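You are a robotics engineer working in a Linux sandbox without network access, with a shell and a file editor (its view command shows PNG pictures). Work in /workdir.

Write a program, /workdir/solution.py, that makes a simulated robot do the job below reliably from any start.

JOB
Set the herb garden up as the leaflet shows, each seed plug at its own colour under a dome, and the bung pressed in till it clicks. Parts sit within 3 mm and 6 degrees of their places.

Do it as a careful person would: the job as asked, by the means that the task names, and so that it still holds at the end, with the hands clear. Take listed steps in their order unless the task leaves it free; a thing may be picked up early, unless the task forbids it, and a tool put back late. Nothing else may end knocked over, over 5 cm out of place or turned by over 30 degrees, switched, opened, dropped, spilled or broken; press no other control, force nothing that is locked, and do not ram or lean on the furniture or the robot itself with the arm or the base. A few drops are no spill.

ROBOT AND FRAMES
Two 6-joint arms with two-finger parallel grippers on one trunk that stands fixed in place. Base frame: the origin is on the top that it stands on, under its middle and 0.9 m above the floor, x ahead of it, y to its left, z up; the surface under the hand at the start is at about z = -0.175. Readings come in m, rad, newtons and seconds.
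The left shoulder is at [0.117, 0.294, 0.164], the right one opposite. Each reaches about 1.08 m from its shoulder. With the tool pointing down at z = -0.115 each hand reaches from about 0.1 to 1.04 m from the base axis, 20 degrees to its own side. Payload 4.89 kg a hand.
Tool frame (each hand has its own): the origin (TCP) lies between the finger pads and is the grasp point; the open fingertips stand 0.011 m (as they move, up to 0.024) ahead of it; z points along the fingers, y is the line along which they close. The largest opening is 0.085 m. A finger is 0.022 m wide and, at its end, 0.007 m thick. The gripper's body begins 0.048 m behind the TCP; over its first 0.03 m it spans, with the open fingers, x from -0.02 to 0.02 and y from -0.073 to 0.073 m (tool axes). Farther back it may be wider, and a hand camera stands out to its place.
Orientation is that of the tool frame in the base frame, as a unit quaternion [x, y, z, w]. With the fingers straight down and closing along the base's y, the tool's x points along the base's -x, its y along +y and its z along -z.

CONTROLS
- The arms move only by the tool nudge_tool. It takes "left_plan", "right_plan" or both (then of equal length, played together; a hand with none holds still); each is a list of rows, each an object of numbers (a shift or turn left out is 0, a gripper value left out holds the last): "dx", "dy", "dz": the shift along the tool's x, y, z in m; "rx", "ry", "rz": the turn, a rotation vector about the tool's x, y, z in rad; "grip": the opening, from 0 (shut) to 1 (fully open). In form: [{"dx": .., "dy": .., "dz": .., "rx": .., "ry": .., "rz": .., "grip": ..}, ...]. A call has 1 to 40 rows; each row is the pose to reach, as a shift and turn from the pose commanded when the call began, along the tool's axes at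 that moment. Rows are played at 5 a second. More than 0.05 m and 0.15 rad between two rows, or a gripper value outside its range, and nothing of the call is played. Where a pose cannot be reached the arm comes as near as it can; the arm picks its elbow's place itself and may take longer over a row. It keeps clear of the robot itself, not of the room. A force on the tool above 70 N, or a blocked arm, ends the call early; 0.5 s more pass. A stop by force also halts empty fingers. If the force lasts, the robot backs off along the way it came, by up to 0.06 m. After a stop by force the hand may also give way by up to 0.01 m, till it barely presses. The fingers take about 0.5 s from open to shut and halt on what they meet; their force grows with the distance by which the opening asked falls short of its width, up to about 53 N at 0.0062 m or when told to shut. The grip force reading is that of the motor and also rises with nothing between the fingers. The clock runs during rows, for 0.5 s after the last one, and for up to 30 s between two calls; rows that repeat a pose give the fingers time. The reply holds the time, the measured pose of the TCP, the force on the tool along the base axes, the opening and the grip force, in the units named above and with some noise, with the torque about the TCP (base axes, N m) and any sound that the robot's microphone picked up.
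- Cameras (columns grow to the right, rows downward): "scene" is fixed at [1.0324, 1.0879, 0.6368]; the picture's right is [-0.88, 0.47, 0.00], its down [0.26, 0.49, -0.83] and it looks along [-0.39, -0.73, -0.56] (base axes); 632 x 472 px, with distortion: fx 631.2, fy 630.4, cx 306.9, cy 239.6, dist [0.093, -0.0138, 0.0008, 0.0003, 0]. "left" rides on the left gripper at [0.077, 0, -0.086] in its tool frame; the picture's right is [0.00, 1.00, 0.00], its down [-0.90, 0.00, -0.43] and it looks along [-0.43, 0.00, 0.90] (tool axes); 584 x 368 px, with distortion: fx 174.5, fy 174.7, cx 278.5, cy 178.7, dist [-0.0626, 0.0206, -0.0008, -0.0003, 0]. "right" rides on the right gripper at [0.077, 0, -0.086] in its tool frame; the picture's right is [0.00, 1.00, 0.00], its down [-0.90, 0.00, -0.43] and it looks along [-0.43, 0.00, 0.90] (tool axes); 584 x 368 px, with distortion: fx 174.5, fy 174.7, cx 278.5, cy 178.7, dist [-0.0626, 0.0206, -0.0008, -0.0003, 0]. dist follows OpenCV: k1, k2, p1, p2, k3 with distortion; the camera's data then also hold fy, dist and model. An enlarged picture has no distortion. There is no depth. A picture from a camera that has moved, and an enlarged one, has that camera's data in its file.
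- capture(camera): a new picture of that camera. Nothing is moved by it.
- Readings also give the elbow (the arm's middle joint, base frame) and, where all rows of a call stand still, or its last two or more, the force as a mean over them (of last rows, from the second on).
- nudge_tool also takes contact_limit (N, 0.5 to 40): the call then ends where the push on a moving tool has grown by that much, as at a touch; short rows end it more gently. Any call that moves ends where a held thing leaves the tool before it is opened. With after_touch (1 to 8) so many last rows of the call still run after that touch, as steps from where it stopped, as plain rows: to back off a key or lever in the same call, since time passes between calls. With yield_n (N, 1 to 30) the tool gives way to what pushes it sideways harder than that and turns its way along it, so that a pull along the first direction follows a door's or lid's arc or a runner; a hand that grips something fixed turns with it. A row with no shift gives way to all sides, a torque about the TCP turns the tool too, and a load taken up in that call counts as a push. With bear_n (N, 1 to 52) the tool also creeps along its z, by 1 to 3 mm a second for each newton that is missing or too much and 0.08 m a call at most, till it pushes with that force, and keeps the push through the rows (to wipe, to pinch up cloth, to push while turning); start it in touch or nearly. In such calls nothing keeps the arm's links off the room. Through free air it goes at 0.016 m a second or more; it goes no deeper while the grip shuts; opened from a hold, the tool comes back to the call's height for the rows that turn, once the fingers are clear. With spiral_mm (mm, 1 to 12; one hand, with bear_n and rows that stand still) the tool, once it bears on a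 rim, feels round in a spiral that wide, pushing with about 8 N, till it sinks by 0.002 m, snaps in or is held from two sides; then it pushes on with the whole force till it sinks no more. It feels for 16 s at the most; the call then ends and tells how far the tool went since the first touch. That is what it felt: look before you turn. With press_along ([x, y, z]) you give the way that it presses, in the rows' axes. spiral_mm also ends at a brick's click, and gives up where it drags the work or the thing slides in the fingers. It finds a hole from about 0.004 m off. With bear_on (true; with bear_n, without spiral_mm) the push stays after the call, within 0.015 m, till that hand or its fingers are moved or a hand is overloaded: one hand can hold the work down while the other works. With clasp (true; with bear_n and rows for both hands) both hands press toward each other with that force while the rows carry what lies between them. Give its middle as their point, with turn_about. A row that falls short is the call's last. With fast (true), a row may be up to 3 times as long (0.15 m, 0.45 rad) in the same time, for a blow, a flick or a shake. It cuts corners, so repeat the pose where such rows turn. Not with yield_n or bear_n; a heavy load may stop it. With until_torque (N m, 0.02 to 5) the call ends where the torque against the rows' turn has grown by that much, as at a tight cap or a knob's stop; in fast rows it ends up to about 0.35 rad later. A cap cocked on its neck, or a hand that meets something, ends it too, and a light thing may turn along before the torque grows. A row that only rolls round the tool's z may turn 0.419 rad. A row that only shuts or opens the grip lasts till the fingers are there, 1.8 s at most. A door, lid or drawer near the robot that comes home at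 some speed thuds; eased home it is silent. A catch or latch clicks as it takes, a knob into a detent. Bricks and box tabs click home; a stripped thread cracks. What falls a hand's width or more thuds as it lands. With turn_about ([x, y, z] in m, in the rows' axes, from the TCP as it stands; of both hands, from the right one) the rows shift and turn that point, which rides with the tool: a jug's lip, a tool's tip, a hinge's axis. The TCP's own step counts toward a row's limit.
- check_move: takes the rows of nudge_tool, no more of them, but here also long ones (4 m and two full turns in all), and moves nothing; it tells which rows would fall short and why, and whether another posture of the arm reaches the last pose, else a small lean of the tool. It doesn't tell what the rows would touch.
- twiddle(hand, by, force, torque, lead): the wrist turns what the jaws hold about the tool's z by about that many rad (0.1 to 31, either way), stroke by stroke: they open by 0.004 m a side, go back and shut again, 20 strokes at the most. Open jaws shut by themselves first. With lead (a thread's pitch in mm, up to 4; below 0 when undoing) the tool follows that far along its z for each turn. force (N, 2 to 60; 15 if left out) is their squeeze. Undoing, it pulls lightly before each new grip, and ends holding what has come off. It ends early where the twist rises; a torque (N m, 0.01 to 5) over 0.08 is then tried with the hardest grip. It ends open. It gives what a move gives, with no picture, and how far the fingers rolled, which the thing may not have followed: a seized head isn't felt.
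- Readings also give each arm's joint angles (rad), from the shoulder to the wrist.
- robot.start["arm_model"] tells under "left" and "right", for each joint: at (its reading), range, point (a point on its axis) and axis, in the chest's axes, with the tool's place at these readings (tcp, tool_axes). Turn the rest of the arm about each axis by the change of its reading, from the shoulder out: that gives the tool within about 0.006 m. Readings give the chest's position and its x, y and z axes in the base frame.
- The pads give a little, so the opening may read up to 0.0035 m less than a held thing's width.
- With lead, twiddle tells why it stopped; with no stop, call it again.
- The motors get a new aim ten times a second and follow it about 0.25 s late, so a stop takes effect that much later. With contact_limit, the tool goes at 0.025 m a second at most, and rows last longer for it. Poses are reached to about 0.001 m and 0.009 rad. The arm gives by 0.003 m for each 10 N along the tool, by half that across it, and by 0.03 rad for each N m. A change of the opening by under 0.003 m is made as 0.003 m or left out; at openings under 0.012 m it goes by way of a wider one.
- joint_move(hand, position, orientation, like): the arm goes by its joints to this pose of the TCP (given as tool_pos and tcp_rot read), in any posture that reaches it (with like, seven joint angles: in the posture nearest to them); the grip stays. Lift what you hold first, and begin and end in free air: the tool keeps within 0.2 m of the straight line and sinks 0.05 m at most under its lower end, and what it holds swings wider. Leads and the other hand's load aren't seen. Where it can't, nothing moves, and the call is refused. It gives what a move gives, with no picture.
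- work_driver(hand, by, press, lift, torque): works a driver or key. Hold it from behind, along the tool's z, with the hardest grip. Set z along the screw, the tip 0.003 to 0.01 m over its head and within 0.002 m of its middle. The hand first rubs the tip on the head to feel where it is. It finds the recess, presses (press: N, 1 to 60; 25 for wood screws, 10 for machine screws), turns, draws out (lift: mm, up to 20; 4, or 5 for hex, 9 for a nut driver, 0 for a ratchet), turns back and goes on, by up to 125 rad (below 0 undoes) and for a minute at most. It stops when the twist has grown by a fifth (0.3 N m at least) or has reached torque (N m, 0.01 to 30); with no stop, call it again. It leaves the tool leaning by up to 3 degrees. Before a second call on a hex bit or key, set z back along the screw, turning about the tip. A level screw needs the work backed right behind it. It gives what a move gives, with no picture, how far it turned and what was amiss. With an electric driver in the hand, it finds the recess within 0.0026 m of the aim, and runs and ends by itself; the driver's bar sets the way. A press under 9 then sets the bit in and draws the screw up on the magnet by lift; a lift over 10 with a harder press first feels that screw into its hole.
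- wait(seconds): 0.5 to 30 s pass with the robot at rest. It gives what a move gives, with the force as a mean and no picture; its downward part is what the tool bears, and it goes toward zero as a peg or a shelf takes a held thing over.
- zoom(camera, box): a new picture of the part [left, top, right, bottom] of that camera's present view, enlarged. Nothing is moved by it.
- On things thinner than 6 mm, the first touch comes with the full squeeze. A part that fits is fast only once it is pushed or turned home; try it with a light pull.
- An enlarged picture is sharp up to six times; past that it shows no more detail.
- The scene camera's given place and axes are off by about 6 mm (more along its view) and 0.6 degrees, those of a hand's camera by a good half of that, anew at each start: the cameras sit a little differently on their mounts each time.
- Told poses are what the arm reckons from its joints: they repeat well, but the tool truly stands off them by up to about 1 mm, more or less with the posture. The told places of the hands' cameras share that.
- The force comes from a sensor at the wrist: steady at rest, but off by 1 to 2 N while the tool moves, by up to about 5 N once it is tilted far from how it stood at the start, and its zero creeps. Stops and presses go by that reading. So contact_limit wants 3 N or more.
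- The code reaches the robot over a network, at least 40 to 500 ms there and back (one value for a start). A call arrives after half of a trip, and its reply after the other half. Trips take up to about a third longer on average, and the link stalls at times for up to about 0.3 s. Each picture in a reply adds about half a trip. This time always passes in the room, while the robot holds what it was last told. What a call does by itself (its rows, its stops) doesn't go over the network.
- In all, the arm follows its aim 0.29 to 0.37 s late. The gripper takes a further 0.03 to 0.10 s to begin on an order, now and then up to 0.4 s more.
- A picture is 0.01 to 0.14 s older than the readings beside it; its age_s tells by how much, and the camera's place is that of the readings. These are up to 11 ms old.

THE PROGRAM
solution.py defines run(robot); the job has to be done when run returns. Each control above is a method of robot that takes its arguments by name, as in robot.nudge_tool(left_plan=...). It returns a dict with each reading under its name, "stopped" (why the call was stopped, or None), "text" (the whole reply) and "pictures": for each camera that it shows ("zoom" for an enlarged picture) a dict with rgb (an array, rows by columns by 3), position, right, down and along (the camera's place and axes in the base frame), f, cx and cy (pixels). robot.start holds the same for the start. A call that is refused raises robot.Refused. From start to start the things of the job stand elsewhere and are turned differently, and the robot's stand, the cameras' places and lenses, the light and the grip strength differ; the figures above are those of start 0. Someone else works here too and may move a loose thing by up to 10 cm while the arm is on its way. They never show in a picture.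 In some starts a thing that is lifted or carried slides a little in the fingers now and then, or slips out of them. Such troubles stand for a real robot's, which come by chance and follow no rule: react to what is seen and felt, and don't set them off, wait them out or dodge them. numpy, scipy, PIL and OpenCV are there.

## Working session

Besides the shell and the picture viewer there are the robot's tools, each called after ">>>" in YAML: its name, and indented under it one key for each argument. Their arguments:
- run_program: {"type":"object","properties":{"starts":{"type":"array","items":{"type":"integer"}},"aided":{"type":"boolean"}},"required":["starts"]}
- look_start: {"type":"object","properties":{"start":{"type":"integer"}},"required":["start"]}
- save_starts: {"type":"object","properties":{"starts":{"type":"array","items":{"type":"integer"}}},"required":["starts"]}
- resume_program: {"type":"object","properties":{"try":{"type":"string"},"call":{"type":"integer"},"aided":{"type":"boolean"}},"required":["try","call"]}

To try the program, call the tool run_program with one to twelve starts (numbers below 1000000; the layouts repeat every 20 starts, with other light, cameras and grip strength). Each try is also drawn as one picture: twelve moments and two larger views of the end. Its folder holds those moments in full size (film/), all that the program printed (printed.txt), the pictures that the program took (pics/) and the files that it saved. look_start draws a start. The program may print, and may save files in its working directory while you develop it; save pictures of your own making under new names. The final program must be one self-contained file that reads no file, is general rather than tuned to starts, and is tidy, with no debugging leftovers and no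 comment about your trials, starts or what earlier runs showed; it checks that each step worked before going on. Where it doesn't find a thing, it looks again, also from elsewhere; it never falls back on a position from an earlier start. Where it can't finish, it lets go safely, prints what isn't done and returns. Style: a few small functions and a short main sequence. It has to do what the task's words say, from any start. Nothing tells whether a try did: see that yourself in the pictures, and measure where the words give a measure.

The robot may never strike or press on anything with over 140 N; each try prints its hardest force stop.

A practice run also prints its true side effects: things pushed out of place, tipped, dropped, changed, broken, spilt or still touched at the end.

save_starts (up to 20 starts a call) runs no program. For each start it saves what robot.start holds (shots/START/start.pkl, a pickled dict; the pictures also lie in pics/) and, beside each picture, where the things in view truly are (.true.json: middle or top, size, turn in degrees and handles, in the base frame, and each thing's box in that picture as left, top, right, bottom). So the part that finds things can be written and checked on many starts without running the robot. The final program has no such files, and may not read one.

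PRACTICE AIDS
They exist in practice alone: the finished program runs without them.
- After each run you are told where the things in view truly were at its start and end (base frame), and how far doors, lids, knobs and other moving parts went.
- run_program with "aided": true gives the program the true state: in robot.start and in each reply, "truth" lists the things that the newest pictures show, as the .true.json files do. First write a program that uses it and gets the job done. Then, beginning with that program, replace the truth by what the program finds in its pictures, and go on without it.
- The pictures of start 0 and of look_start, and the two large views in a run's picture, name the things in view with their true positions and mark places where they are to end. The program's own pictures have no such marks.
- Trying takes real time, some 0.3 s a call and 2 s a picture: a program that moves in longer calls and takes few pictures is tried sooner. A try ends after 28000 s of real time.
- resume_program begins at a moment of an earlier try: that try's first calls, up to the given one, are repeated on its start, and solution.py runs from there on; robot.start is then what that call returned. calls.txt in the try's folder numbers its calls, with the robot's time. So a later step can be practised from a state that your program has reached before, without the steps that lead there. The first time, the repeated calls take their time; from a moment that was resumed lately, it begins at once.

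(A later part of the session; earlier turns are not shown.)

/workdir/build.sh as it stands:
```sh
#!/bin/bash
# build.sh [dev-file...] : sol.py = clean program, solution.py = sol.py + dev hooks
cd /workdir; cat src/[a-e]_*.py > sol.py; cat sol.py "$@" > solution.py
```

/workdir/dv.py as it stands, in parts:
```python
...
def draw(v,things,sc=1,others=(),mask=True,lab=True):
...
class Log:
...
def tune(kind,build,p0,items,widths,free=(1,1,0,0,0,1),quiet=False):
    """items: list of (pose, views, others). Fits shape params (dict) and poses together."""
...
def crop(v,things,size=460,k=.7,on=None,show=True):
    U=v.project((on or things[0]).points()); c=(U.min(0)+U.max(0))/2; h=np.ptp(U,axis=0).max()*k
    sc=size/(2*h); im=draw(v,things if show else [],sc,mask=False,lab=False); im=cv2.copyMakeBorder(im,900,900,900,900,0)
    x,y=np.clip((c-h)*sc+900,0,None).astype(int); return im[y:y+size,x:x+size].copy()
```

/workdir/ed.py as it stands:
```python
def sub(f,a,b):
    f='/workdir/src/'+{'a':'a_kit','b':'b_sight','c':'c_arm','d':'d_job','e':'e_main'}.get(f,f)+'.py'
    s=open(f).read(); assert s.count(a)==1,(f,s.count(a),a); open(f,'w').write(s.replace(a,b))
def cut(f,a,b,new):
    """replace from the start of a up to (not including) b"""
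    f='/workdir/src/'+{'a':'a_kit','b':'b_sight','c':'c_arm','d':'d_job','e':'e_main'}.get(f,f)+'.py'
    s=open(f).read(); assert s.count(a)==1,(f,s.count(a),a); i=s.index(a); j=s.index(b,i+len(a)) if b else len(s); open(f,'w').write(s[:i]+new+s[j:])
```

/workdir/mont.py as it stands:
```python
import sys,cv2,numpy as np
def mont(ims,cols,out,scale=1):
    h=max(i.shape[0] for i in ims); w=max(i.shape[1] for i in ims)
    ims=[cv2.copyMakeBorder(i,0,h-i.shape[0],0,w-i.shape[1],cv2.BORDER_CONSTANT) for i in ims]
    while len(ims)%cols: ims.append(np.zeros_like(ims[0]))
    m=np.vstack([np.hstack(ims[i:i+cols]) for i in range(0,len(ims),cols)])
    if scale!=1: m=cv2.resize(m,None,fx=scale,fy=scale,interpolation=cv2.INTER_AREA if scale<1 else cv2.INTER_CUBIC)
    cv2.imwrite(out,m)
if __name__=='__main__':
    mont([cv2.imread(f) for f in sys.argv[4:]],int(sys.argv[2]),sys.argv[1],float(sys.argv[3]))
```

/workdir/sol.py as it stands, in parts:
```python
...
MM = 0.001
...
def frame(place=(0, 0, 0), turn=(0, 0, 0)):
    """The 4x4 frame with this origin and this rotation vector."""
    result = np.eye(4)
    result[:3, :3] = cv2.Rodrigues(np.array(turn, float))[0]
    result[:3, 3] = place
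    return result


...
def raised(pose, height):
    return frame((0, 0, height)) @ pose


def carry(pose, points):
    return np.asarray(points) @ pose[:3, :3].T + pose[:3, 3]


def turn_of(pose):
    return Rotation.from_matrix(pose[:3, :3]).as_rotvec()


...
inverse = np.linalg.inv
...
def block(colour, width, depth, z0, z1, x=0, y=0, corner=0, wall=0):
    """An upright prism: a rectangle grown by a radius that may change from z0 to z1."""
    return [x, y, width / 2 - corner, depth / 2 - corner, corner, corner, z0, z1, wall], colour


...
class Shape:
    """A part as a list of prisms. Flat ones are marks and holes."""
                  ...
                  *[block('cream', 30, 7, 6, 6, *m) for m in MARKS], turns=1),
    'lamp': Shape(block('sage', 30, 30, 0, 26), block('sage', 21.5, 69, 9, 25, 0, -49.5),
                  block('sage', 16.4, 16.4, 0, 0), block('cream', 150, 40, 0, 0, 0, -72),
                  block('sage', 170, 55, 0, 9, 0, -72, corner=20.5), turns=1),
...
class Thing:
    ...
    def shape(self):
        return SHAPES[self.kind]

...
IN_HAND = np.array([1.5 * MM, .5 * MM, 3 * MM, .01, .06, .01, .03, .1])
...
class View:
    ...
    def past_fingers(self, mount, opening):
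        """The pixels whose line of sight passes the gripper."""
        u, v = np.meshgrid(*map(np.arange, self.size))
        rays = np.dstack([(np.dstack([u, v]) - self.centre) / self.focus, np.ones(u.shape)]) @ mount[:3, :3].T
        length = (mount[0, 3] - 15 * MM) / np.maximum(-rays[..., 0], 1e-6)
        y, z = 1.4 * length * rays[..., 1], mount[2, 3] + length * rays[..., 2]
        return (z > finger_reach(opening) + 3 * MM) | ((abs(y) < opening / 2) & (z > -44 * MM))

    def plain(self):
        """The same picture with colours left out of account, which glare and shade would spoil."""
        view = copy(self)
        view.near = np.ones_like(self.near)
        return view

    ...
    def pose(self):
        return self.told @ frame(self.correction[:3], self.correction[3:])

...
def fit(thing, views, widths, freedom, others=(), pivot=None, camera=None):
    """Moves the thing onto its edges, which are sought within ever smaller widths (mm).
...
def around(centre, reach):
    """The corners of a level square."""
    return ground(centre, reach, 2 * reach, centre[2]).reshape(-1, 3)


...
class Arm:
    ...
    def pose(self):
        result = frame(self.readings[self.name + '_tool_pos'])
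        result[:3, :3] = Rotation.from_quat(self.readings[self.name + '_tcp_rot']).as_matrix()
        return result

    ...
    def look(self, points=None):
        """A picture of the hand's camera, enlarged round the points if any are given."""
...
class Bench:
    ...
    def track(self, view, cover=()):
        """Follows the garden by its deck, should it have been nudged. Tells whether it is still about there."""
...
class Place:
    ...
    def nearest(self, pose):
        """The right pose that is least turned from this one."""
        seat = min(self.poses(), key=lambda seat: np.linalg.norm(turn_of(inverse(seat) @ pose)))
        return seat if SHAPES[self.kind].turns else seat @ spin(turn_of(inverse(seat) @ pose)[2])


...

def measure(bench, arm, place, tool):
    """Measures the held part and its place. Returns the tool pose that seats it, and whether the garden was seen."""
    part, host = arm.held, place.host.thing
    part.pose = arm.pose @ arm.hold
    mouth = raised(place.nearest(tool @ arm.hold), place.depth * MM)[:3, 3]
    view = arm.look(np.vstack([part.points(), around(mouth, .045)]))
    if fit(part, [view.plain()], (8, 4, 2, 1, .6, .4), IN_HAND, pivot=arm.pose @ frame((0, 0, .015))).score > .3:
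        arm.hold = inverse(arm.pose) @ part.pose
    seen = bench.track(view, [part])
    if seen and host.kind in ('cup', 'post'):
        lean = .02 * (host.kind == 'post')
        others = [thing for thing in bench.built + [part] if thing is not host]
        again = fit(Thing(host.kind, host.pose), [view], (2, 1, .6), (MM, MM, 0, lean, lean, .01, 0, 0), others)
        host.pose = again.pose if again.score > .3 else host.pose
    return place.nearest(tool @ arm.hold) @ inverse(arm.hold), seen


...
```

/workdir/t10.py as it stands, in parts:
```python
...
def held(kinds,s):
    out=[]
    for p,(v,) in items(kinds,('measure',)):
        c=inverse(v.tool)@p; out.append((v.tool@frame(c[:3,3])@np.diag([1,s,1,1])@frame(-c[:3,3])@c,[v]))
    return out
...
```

View /workdir/v/a.png

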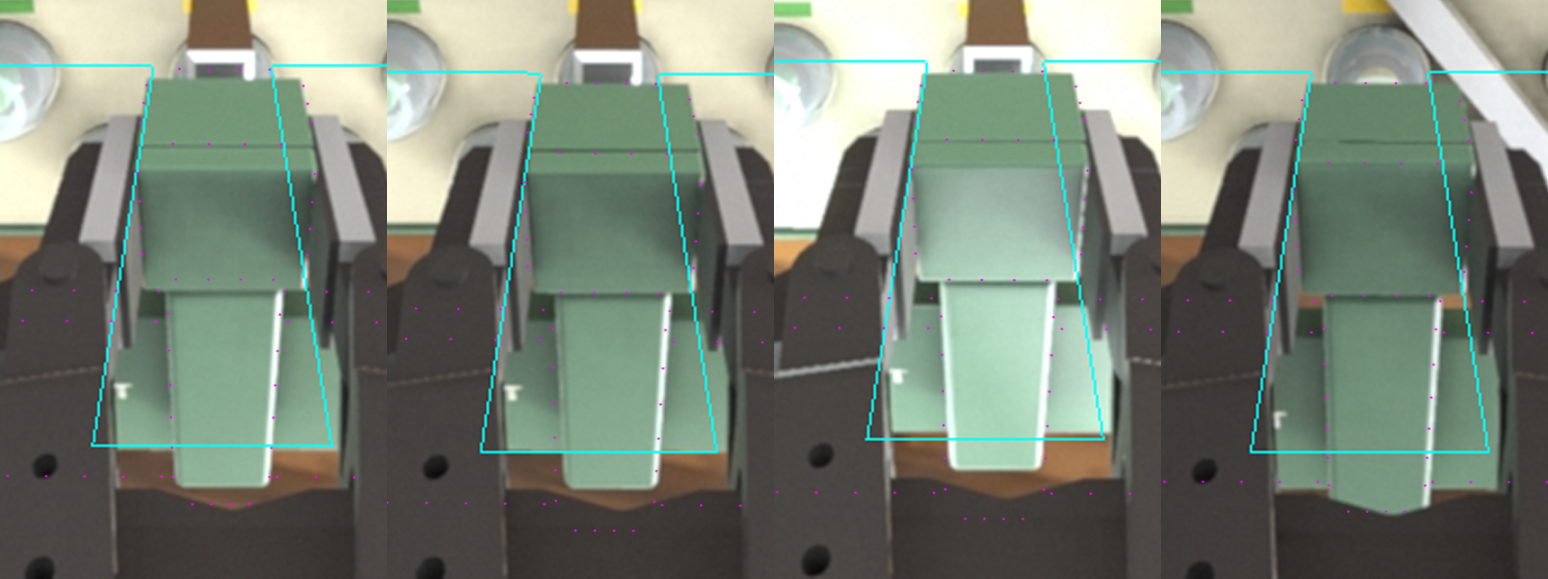

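```bash
cd /workdir && python - <<'E'
from ed import *
sub('b',"(z > -44 * MM)","(z > -52 * MM)")
sub('a',"Shape(block('sage', 30, 30, 0, 26), block('sage', 21.5, 69, 9, 25, 0, -49.5),\n","Shape(block('sage', 30, 30, 0, 20.5), block('sage', 30, 30, 20.5, 26), block('sage', 21.5, 69, 9, 25, 0, -49.5),\n")
cut('e',"def measure(","    seen = bench.track(view, [part])",'''def measure_hold(arm, view):
    """Measures the held part, which may have slid or tipped in the fingers."""
    pads = arm.pose @ frame((0, 0, .015))
    tips = (0, -.07, .07, -.14, .14, -.21, .21) if arm.held.shape.turns else (0,)
    fits = [fit(Thing(arm.held.kind, pads @ frame(turn=(0, tip, 0)) @ inverse(pads) @ arm.pose @ arm.hold),
                [view.plain()], (8, 4, 2, 1, .6, .4), IN_HAND, pivot=pads) for tip in tips]
    best, _ = max(zip(fits, tips), key=lambda pair: pair[0].score - abs(pair[1]) / 8)
    if best.score > .3:
        arm.hold = inverse(arm.pose) @ best.pose
    arm.held.pose, arm.held.score = arm.pose @ arm.hold, best.score


def measure(bench, arm, place, tool):
    """Measures the held part and its place. Returns the tool pose that seats it, and whether the garden was seen."""
    part, host = arm.held, place.host.thing
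    mouth = raised(place.nearest(tool @ arm.hold), place.depth * MM)[:3, 3]
    view = arm.look(np.vstack([carry(arm.pose @ arm.hold, part.shape.rims[:, :3]), around(mouth, .045)]))
    measure_hold(arm, view)
''')
E
./build.sh; cat > t15.py <<'E'
from dv import *
import sol
ims=[]
class A: pass
_fit=sol.fit; R=[]
def f2(*a,**k): r=_fit(*a,**k); R.append(r); return r
sol.fit=f2
for r,kind,idx in (('018_start17','lamp',(79,81,83,89,96)),('019_start5','lamp',(36,)),('019_start17','lamp',(24,)),('015_start2','lamp',(86,)),('015_start0','lamp',(85,)),('018_start17','post',(72,74,76)),('015_start0','post',(82,)),('015_start0','deck',None),('015_start2','deck',None),('018_start17','deck',None)):
  L=Log(r)
  for f in [f for f in L.fits if f['who']=='measure' and f['kind']==kind and (idx is None or f['views'][0] in idx)]:
    i=f['views'][0]; v=L.view(i); a=A(); a.pose=v.tool; a.hold=inverse(v.tool)@f['first']; a.held=Thing(kind,f['first'].copy()); R.clear()
    sol.measure_hold(a,v); t=a.held; d=inverse(f['first'])@t.pose
    pitch=lambda p: np.degrees(turn_of(inverse(v.tool)@p@inverse(f['first'])@v.tool)[1])
    print(r,kind,i,round(t.score,2),(d[:3,3]*1000).round(1),'pitch %.1f'%pitch(t.pose),'|',' '.join('%.0f:%.2f'%(pitch(x.pose),x.score) for x in R))
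    im=draw(v,[t],2.4,lab=False); ims.append(im[250:,470:900])
mont(ims[:4],4,'v/a.png',.9)
E
python t15.py
```

```text
018_start17 lamp 79 0.59 [0.1 1.1 1.5] pitch 6.3 | 1:0.32 -4:0.24 6:0.59 -5:0.23 6:0.57 -12:0.21 12:0.38
018_start17 lamp 81 0.55 [0.1 1.  0.1] pitch 4.8 | 2:0.33 -0:0.30 5:0.55 -5:0.25 6:0.54 -9:0.27 11:0.40
018_start17 lamp 83 0.61 [-0.1  1.9  2. ] pitch 9.5 | 2:0.29 -2:0.24 3:0.35 -8:0.16 9:0.61 -12:0.23 10:0.61
018_start17 lamp 89 0.52 [-0.3 -0.8  0.6] pitch 0.1 | 0:0.52 -0:0.49 2:0.45 -7:0.31 8:0.38 -10:0.33 12:0.35
018_start17 lamp 96 0.64 [-0.2  1.4  2.8] pitch -2.8 | 0:0.60 -3:0.64 2:0.59 -7:0.36 7:0.53 -11:0.18 8:0.54
019_start5 lamp 36 0.52 [ 0.4 -0.1  0.4] pitch 0.4 | 0:0.52 -5:0.40 3:0.44 -6:0.39 10:0.40 -11:0.37 12:0.37
019_start17 lamp 24 0.47 [-0.3 -0.2 -0.3] pitch -0.4 | 1:0.42 -0:0.47 4:0.31 -9:0.31 9:0.30 -11:0.30 12:0.36
015_start2 lamp 86 0.58 [-0.3 -0.1  0.7] pitch 0.6 | 1:0.58 -1:0.53 1:0.55 -5:0.50 10:0.39 -11:0.37 11:0.39
015_start0 lamp 85 0.36 [ 0.1  1.2 -3.3] pitch -0.1 | -0:0.36 -2:0.35 6:0.34 -6:0.36 8:0.36 -9:0.34 11:0.32
018_start17 post 72 0.76 [-0.7  0.3 -0.7] pitch 0.5 | 1:0.76 -1:0.73 4:0.66 -3:0.68 9:0.56 -9:0.52 10:0.57
018_start17 post 74 0.63 [ 4.7 -0.5 -0.4] pitch -2.5 | -0:0.41 -2:0.63 1:0.57 -7:0.53 8:0.41 -9:0.52 12:0.34
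018_start17 post 76 0.59 [ 6.5 -0.  -2.2] pitch -3.7 | -2:0.55 -3:0.57 1:0.54 -4:0.59 5:0.48 -8:0.53 11:0.29
015_start0 post 82 0.64 [ 0.3  1.  -0.5] pitch -0.3 | -0:0.64 -3:0.54 4:0.45 -7:0.46 8:0.37 -12:0.34 13:0.34
015_start0 deck 19 0.74 [-0.2 -0.2  1.4] pitch 0.2 | 0:0.74 -2:0.55 0:0.74 -7:0.52 8:0.56 -10:0.47 10:0.43
015_start2 deck 19 0.75 [-0.1 -1.  -2.1] pitch -3.7 | -4:0.75 -4:0.75 1:0.61 -4:0.75 8:0.40 -11:0.55 12:0.31
018_start17 deck 20 0.74 [-0.1 -0.   0.5] pitch 0.5 | 1:0.74 0:0.74 1:0.74 -5:0.59 1:0.74 -9:0.49 11:0.32
```

View /workdir/v/a.png

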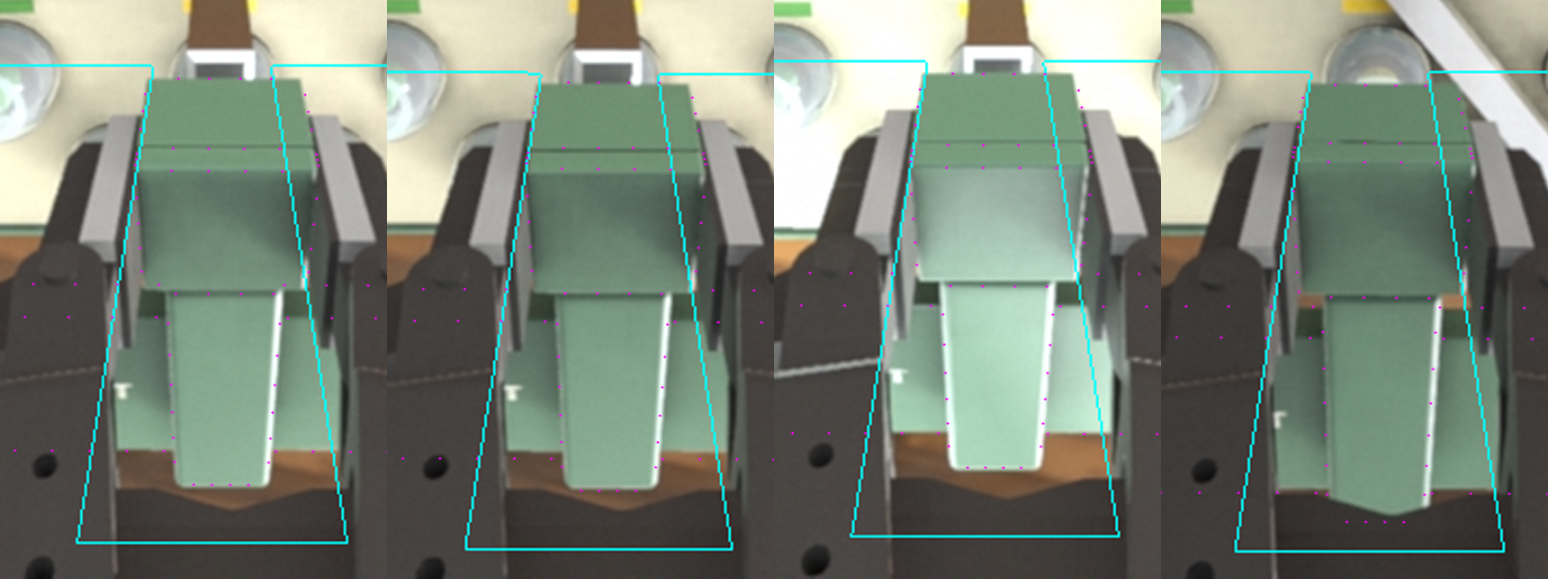

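```bash
cd /workdir && cat > t16.py <<'E'
from dv import *
L=Log('017_start1'); vs=[L.view(i) for i in (36,37)]; p=L.L['events'][5]['found'][0][0]
bld=lambda P: Shape(block('pale',P.w0,P.w0,0,0),block('any',16,16,P.z0,P.z1),block('pale',P.w1,P.w1,P.z2,P.z2),turns=4)
t=tune('post',bld,dict(w0=11.8,z0=2.8,z1=142.7,z2=145.5,w1=11.8),[(p,vs)],(1.5,1,.6),free=(1,1,1,1,1,1))[0]; print(t.score)
ims=[]
for v in vs:
    for z in (0,.145):
        e=Thing('bung',t.pose@frame((0,0,z-.011))); ims+=[crop(v,[t],380,.8,on=e)]
L=Log('018_start17'); v=L.view(90); ims+=[cv2.resize(v.rgb[20:90,240:310,::-1],(380,380),interpolation=cv2.INTER_CUBIC),cv2.resize(v.rgb[195:265,385:455,::-1],(380,380),interpolation=cv2.INTER_CUBIC)]
mont(ims,3,'v/a.png',1)
E
python t16.py
```

```text
post {'w0': 14.81, 'z0': 4.2, 'z1': 142.87, 'z2': 145.25, 'w1': 11.7} med res 0.0
0.6331129984870939
```

View /workdir/v/a.png

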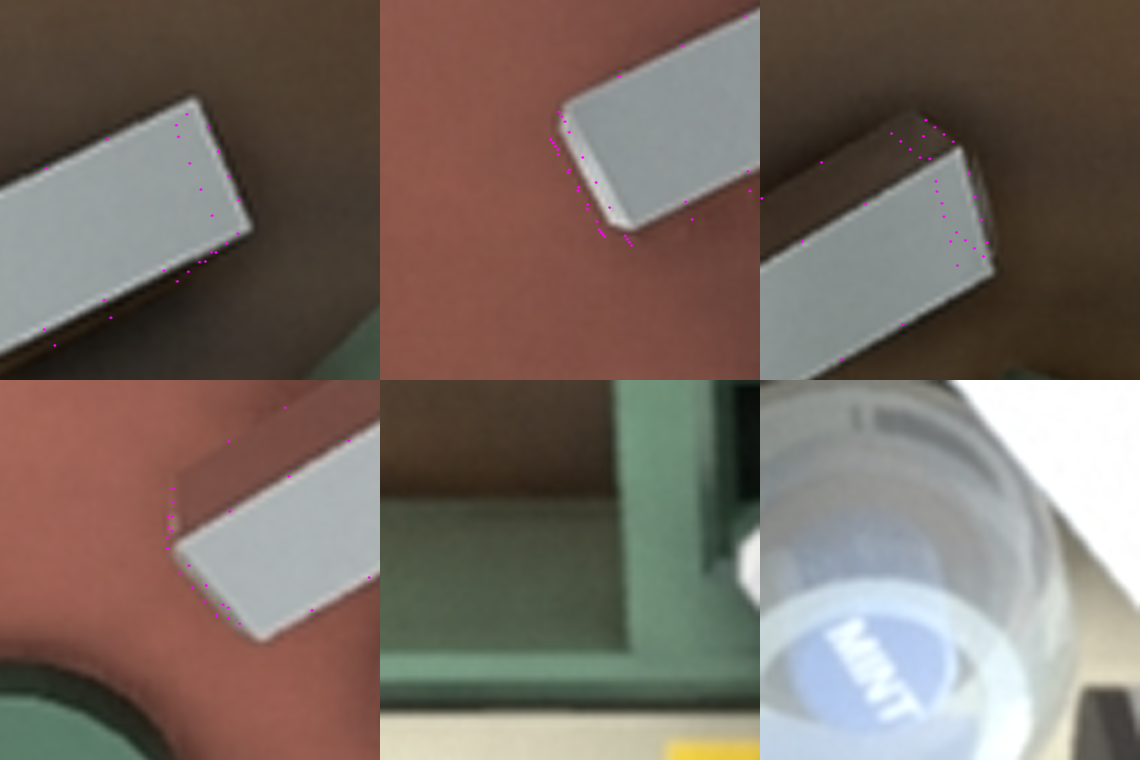

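```bash
cd /workdir && wc -l src/*.py && cat src/a_kit.py
```

```text
  236 src/a_kit.py
  360 src/b_sight.py
  186 src/c_arm.py
  283 src/d_job.py
  423 src/e_main.py
 1488 total
"""Sets up the herb garden: pump, deck, net cups, seed plugs, domes, bung, post and lamp.

Every part is found by fitting its outline to pictures of the hand cameras. It is measured
again in the fingers, eased into its place by touch and then checked by sight.
Lengths are in metres, except in the tables of shapes, which are in millimetres.
"""
from collections import Counter
from contextlib import suppress
from copy import copy
from dataclasses import dataclass
from itertools import permutations, product

import cv2
import numpy as np
from scipy.ndimage import maximum_filter
from scipy.spatial.transform import Rotation

MM = 0.001
PI = np.pi
UP = np.array([0., 0, 1])


class Stuck(Exception):
    """The job cannot go on."""


class Slipped(Exception):
    """A part has left the fingers; the arguments are the poses from which it may have fallen."""


# ---------------------------------------------------------------- frames

def frame(place=(0, 0, 0), turn=(0, 0, 0)):
    """The 4x4 frame with this origin and this rotation vector."""
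    result = np.eye(4)
    result[:3, :3] = cv2.Rodrigues(np.array(turn, float))[0]
    result[:3, 3] = place
    return result


def spin(yaw):
    return frame(turn=(0, 0, yaw))


def raised(pose, height):
    return frame((0, 0, height)) @ pose


def carry(pose, points):
    return np.asarray(points) @ pose[:3, :3].T + pose[:3, 3]


def turn_of(pose):
    return Rotation.from_matrix(pose[:3, :3]).as_rotvec()


def gap(pose, other):
    return np.linalg.norm(pose[:3, 3] - other[:3, 3])


def unit(vectors):
    return vectors / (np.linalg.norm(vectors, axis=-1, keepdims=True) + 1e-12)


def wrap(angle):
    return (angle + PI) % (2 * PI) - PI


inverse = np.linalg.inv


# ---------------------------------------------------------------- the kit

# hue, its tolerance (degrees), least and most saturation, least and most brightness
COLOURS = {
    'sage': (142, 38, .12, .5, .15, 1), 'cream': (0, 360, 0, .28, .45, 1),
    'black': (0, 360, 0, .6, 0, .2), 'dark': (0, 360, 0, .8, 0, .55),
    'teal': (184, 16, .25, 1, .4, 1), 'orange': (33, 14, .48, 1, .62, 1),
    'green': (112, 20, .28, 1, .35, 1), 'yellow': (52, 12, .42, 1, .55, 1),
    'red': (2, 12, .58, 1, .45, 1), 'purple': (272, 24, .28, 1, .3, 1),
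    'blue': (219, 11, .45, 1, .4, 1), 'pale': (0, 360, 0, .3, .3, 1),
    'any': (0, 360, 0, 1, 0, 1),
}
SEEDS = ('green', 'yellow', 'red', 'purple', 'blue')
KIT = ('pump', 'deck', *['cup'] * 5, *SEEDS, *['dome'] * 5, 'bung', 'post', 'lamp')


def block(colour, width, depth, z0, z1, x=0, y=0, corner=0, wall=0):
    """An upright prism: a rectangle grown by a radius that may change from z0 to z1."""
    return [x, y, width / 2 - corner, depth / 2 - corner, corner, corner, z0, z1, wall], colour


def cone(colour, r0, r1, z0, z1, x=0, y=0, wall=0):
    return [x, y, 0, 0, r0, r1, z0, z1, wall], colour


def outline(x, y, half_x, half_y, radius, z):
    """Points with tangents round a rounded rectangle."""
    rows = []
    for k, (out, half) in enumerate([(half_x, half_y), (half_y, half_x)] * 2):
        normal, along = np.exp(.5j * PI * k), np.exp(.5j * PI * (k + 1))
        count = int(np.clip(half / (5 * MM), 4, 14))
        for s in np.linspace(-half, half, count + 2)[1:-1] if half else ():
            rows.append((normal * (out + radius) + along * s, along))
        count = 4 if half_x or radius < 6 * MM else 8
        for a in np.exp(.5j * PI * (np.arange(count) + .5) / count) if radius > 0 else ():
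            rows.append((normal * (out + radius * a) + along * half, along * a))
    return np.array([[x + p.real, y + p.imag, z, t.real, t.imag, 0] for p, t in rows])


def line(start, end, pitch):
    start, end = np.array(start), np.array(end)
    length = np.linalg.norm(end - start)
    steps = np.linspace(0, 1, int(np.clip(length / pitch, 3, 16)) + 2)[1:-1, None]
    return np.hstack([start + steps * (end - start), 0 * steps + (end - start) / length])


class Shape:
    """A part as a list of prisms. Flat ones are marks and holes."""

    def __init__(self, *pieces, turns=0, lean=0):
        self.prisms = np.array([piece[0] for piece in pieces], float) * MM
        self.colours = [list(COLOURS).index(piece[1]) for piece in pieces]
        self.solids = self.prisms[self.prisms[:, 7] > self.prisms[:, 6]]
        self.turns = turns      # ways round in which it looks the same; 0 for a round part
        self.stance = frame(turn=(lean, 0, 0))
        self.rims = np.vstack([self.tinted(rim, k) for k, p in enumerate(self.prisms) for rim in self.edges_of(*p)])
        self.rims = self.rims[np.unique(self.rims[:, :3].round(5), axis=0, return_index=True)[1]]
        self.crown = np.array([carry(spin(k), (.7 * self.prisms[-1, 5], 0, self.prisms[-1, 7])) for k in range(6)])
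        self.radius = np.hypot(*self.rims[:, :2].T).max()
        self.pitch = np.clip(self.radius / 12, 2 * MM, 10 * MM)
        self.middle = (self.rims[:, :3].min(0) + self.rims[:, :3].max(0)) / 2
        self.span = np.linalg.norm(self.rims[:, :3] - self.middle, axis=1).max()

    @staticmethod
    def edges_of(x, y, half_x, half_y, r0, r1, z0, z1, _):
        yield outline(x, y, half_x, half_y, r0, z0)
        yield outline(x, y, half_x, half_y, r1, z1)
        for a, b in product((x - half_x, x + half_x), (y - half_y, y + half_y)) if z1 > z0 and not r0 else ():
            yield line((a, b, z0), (a, b, z1), 8 * MM)

    def tinted(self, edge, prism):
        return np.c_[edge, np.full(len(edge), self.colours[prism])]

    def edges(self, eye):
        """Rows of point, tangent and colour: the rims, and the flanks of round pieces as the eye sees them."""
        rows = [self.rims]
        for k, (x, y, half_x, _, r0, r1, z0, z1, _) in enumerate(self.prisms):
            if half_x or z1 - z0 < 5 * MM:
                continue
            sight = complex(eye[0] - x, eye[1] - y)
            cosine = (r0 + (r1 - r0) * (eye[2] - z0) / (z1 - z0)) / max(abs(sight), 1e-6)
            for side in (-1, 1) if abs(cosine) < 1 else ():
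                u = sight / abs(sight) * np.exp(1j * side * np.arccos(cosine))
                rows.append(self.tinted(line((x + r0 * u.real, y + r0 * u.imag, z0),
                                             (x + r1 * u.real, y + r1 * u.imag, z1), 3 * MM), k))
        return np.vstack(rows)

    def distance(self, points):
        """From each point to the solid; below zero inside it."""
        x, y, half_x, half_y, r0, r1, z0, z1, wall = self.solids.T
        px, py, pz = (points[..., k, None] for k in range(3))
        dx, dy = abs(px - x) - half_x, abs(py - y) - half_y
        side = np.hypot(np.maximum(dx, 0), np.maximum(dy, 0)) + np.minimum(np.maximum(dx, dy), 0)
        side -= r0 + (r1 - r0) * np.clip((pz - z0) / (z1 - z0), 0, 1)
        side = np.where(wall > 0, abs(side + wall / 2) - wall / 2, side)
        end = np.maximum(z0 - pz, pz - z1)
        return (np.hypot(np.maximum(side, 0), np.maximum(end, 0)) + np.minimum(np.maximum(side, end), 0)).min(-1)


HOLES = [(-92, 24), (0, 24), (92, 24), (-46, -26), (46, -26)]
MARKS = [(x, 54 * np.sign(y)) for x, y in HOLES]
BUNG_HOLE, CRADLE, SOCKET = (100, -38), (-60, 0), (0, 83)

SHAPES = {
    'tank': Shape(block('sage', 252, 132, 0, 70, wall=2), block('sage', 241.6, 121.6, 67, 67),
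                  block('sage', 234, 114, 62, 62), block('sage', 34, 34, 0, 70, *SOCKET, wall=7.15),
                  block('sage', 19.3, 19.3, 70, 70, *SOCKET), block('cream', 42, 42, 13, 22, *CRADLE, wall=2),
                  block('cream', 33.4, 33.4, 20.6, 20.6, *CRADLE), turns=1),
    'deck': Shape(block('cream', 240, 120, 0, 6), block('cream', 11, 33, 6, 25.5, 0, -29),
                  cone('cream', 7.7, 7.7, 6, 6, *BUNG_HOLE), *[cone('cream', 16.5, 16.5, 6, 6, *h) for h in HOLES],
                  *[block('cream', 30, 7, 6, 6, *m) for m in MARKS], turns=1),
    'lamp': Shape(block('sage', 30, 30, 0, 20.5), block('sage', 30, 30, 20.5, 26), block('sage', 21.5, 69, 9, 25, 0, -49.5),
                  block('sage', 16.4, 16.4, 0, 0), block('cream', 150, 40, 0, 0, 0, -72),
                  block('sage', 170, 55, 0, 9, 0, -72, corner=20.5), turns=1),
    'post': Shape(block('any', 16, 16, 0, 142.7), block('pale', 11.8, 11.8, 145.5, 145.5), turns=4),
    'leaflet': Shape(block('pale', 420, 300, -1, 0, 0, 156), turns=1, lean=1.035),
    'pump': Shape(cone('dark', 14.7, 16, 0, 2), cone('dark', 16, 16, 2, 32), cone('dark', 16, 13, 32, 36),
                  *[cone('dark', 16.1, 16.1, z, z) for z in (12.3, 16.4, 20.5)], cone('teal', 4, 4, 36, 43)),
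    'cup': Shape(cone('dark', 12.5, 15, 0, 31), cone('dark', 22.4, 22.4, 31.5, 32.5), cone('dark', 18.7, 18.7, 32.5, 38.5),
                 cone('dark', 18.7, 16.9, 38.5, 41.3), cone('black', 14.6, 14.6, 41.3, 41.3)),
    'dome': Shape(cone('pale', 22.3, 22.3, 0, 19), cone('pale', 22.3, 15.9, 19, 32.3), cone('pale', 11.8, 11.8, 32.3, 32.3)),
    'bung': Shape(cone('orange', 7.4, 7.4, 0, 6), cone('orange', 11, 11, 6, 19.5), cone('orange', 11, 9.1, 19.5, 22.3)),
    **{seed: Shape(cone('dark', 9.7, 12.3, 0, 36), cone(seed, 8.5, 8.5, 36, 53.1), cone(seed, 8.5, 7.6, 53.1, 54.4))
       for seed in SEEDS},
}


@dataclass(eq=False)
class Thing:
    kind: str
    pose: np.ndarray
    score: float = 0

    @property
    def shape(self):
        return SHAPES[self.kind]

    @property
    def middle(self):
        return carry(self.pose, self.shape.middle)

    @property
    def tilt(self):
        return np.arccos(np.clip(self.pose[2, 2], -1, 1))

    def points(self):
        return carry(self.pose, self.shape.rims[:, :3])

    def distance(self, points):
        return self.shape.distance(carry(inverse(self.pose), points))

    def hides(self, points, sight, spread):
        """Which of the rising lines of sight from these points pass through the thing or close by it."""
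        heights = self.points()[:, 2]
        enter, leave = (np.clip((z - points[:, 2:]) / np.maximum(sight[:, 2:], .05), MM, .3)
                        for z in (heights.min(), heights.max()))
        steps = enter + (leave - enter) * np.linspace(0, 1, 24) ** 2
        return (self.distance(points[:, None] + sight[:, None] * steps[..., None]) < spread * steps - .15 * MM).any(1)

    def overlaps(self, other):
        """Whether this thing's axis runs into the other."""
        axis = carry(self.pose, np.linspace(.1, .9, 7)[:, None] * UP * self.shape.rims[:, 2].max())
        return other.distance(axis).min() < 2 * MM
```

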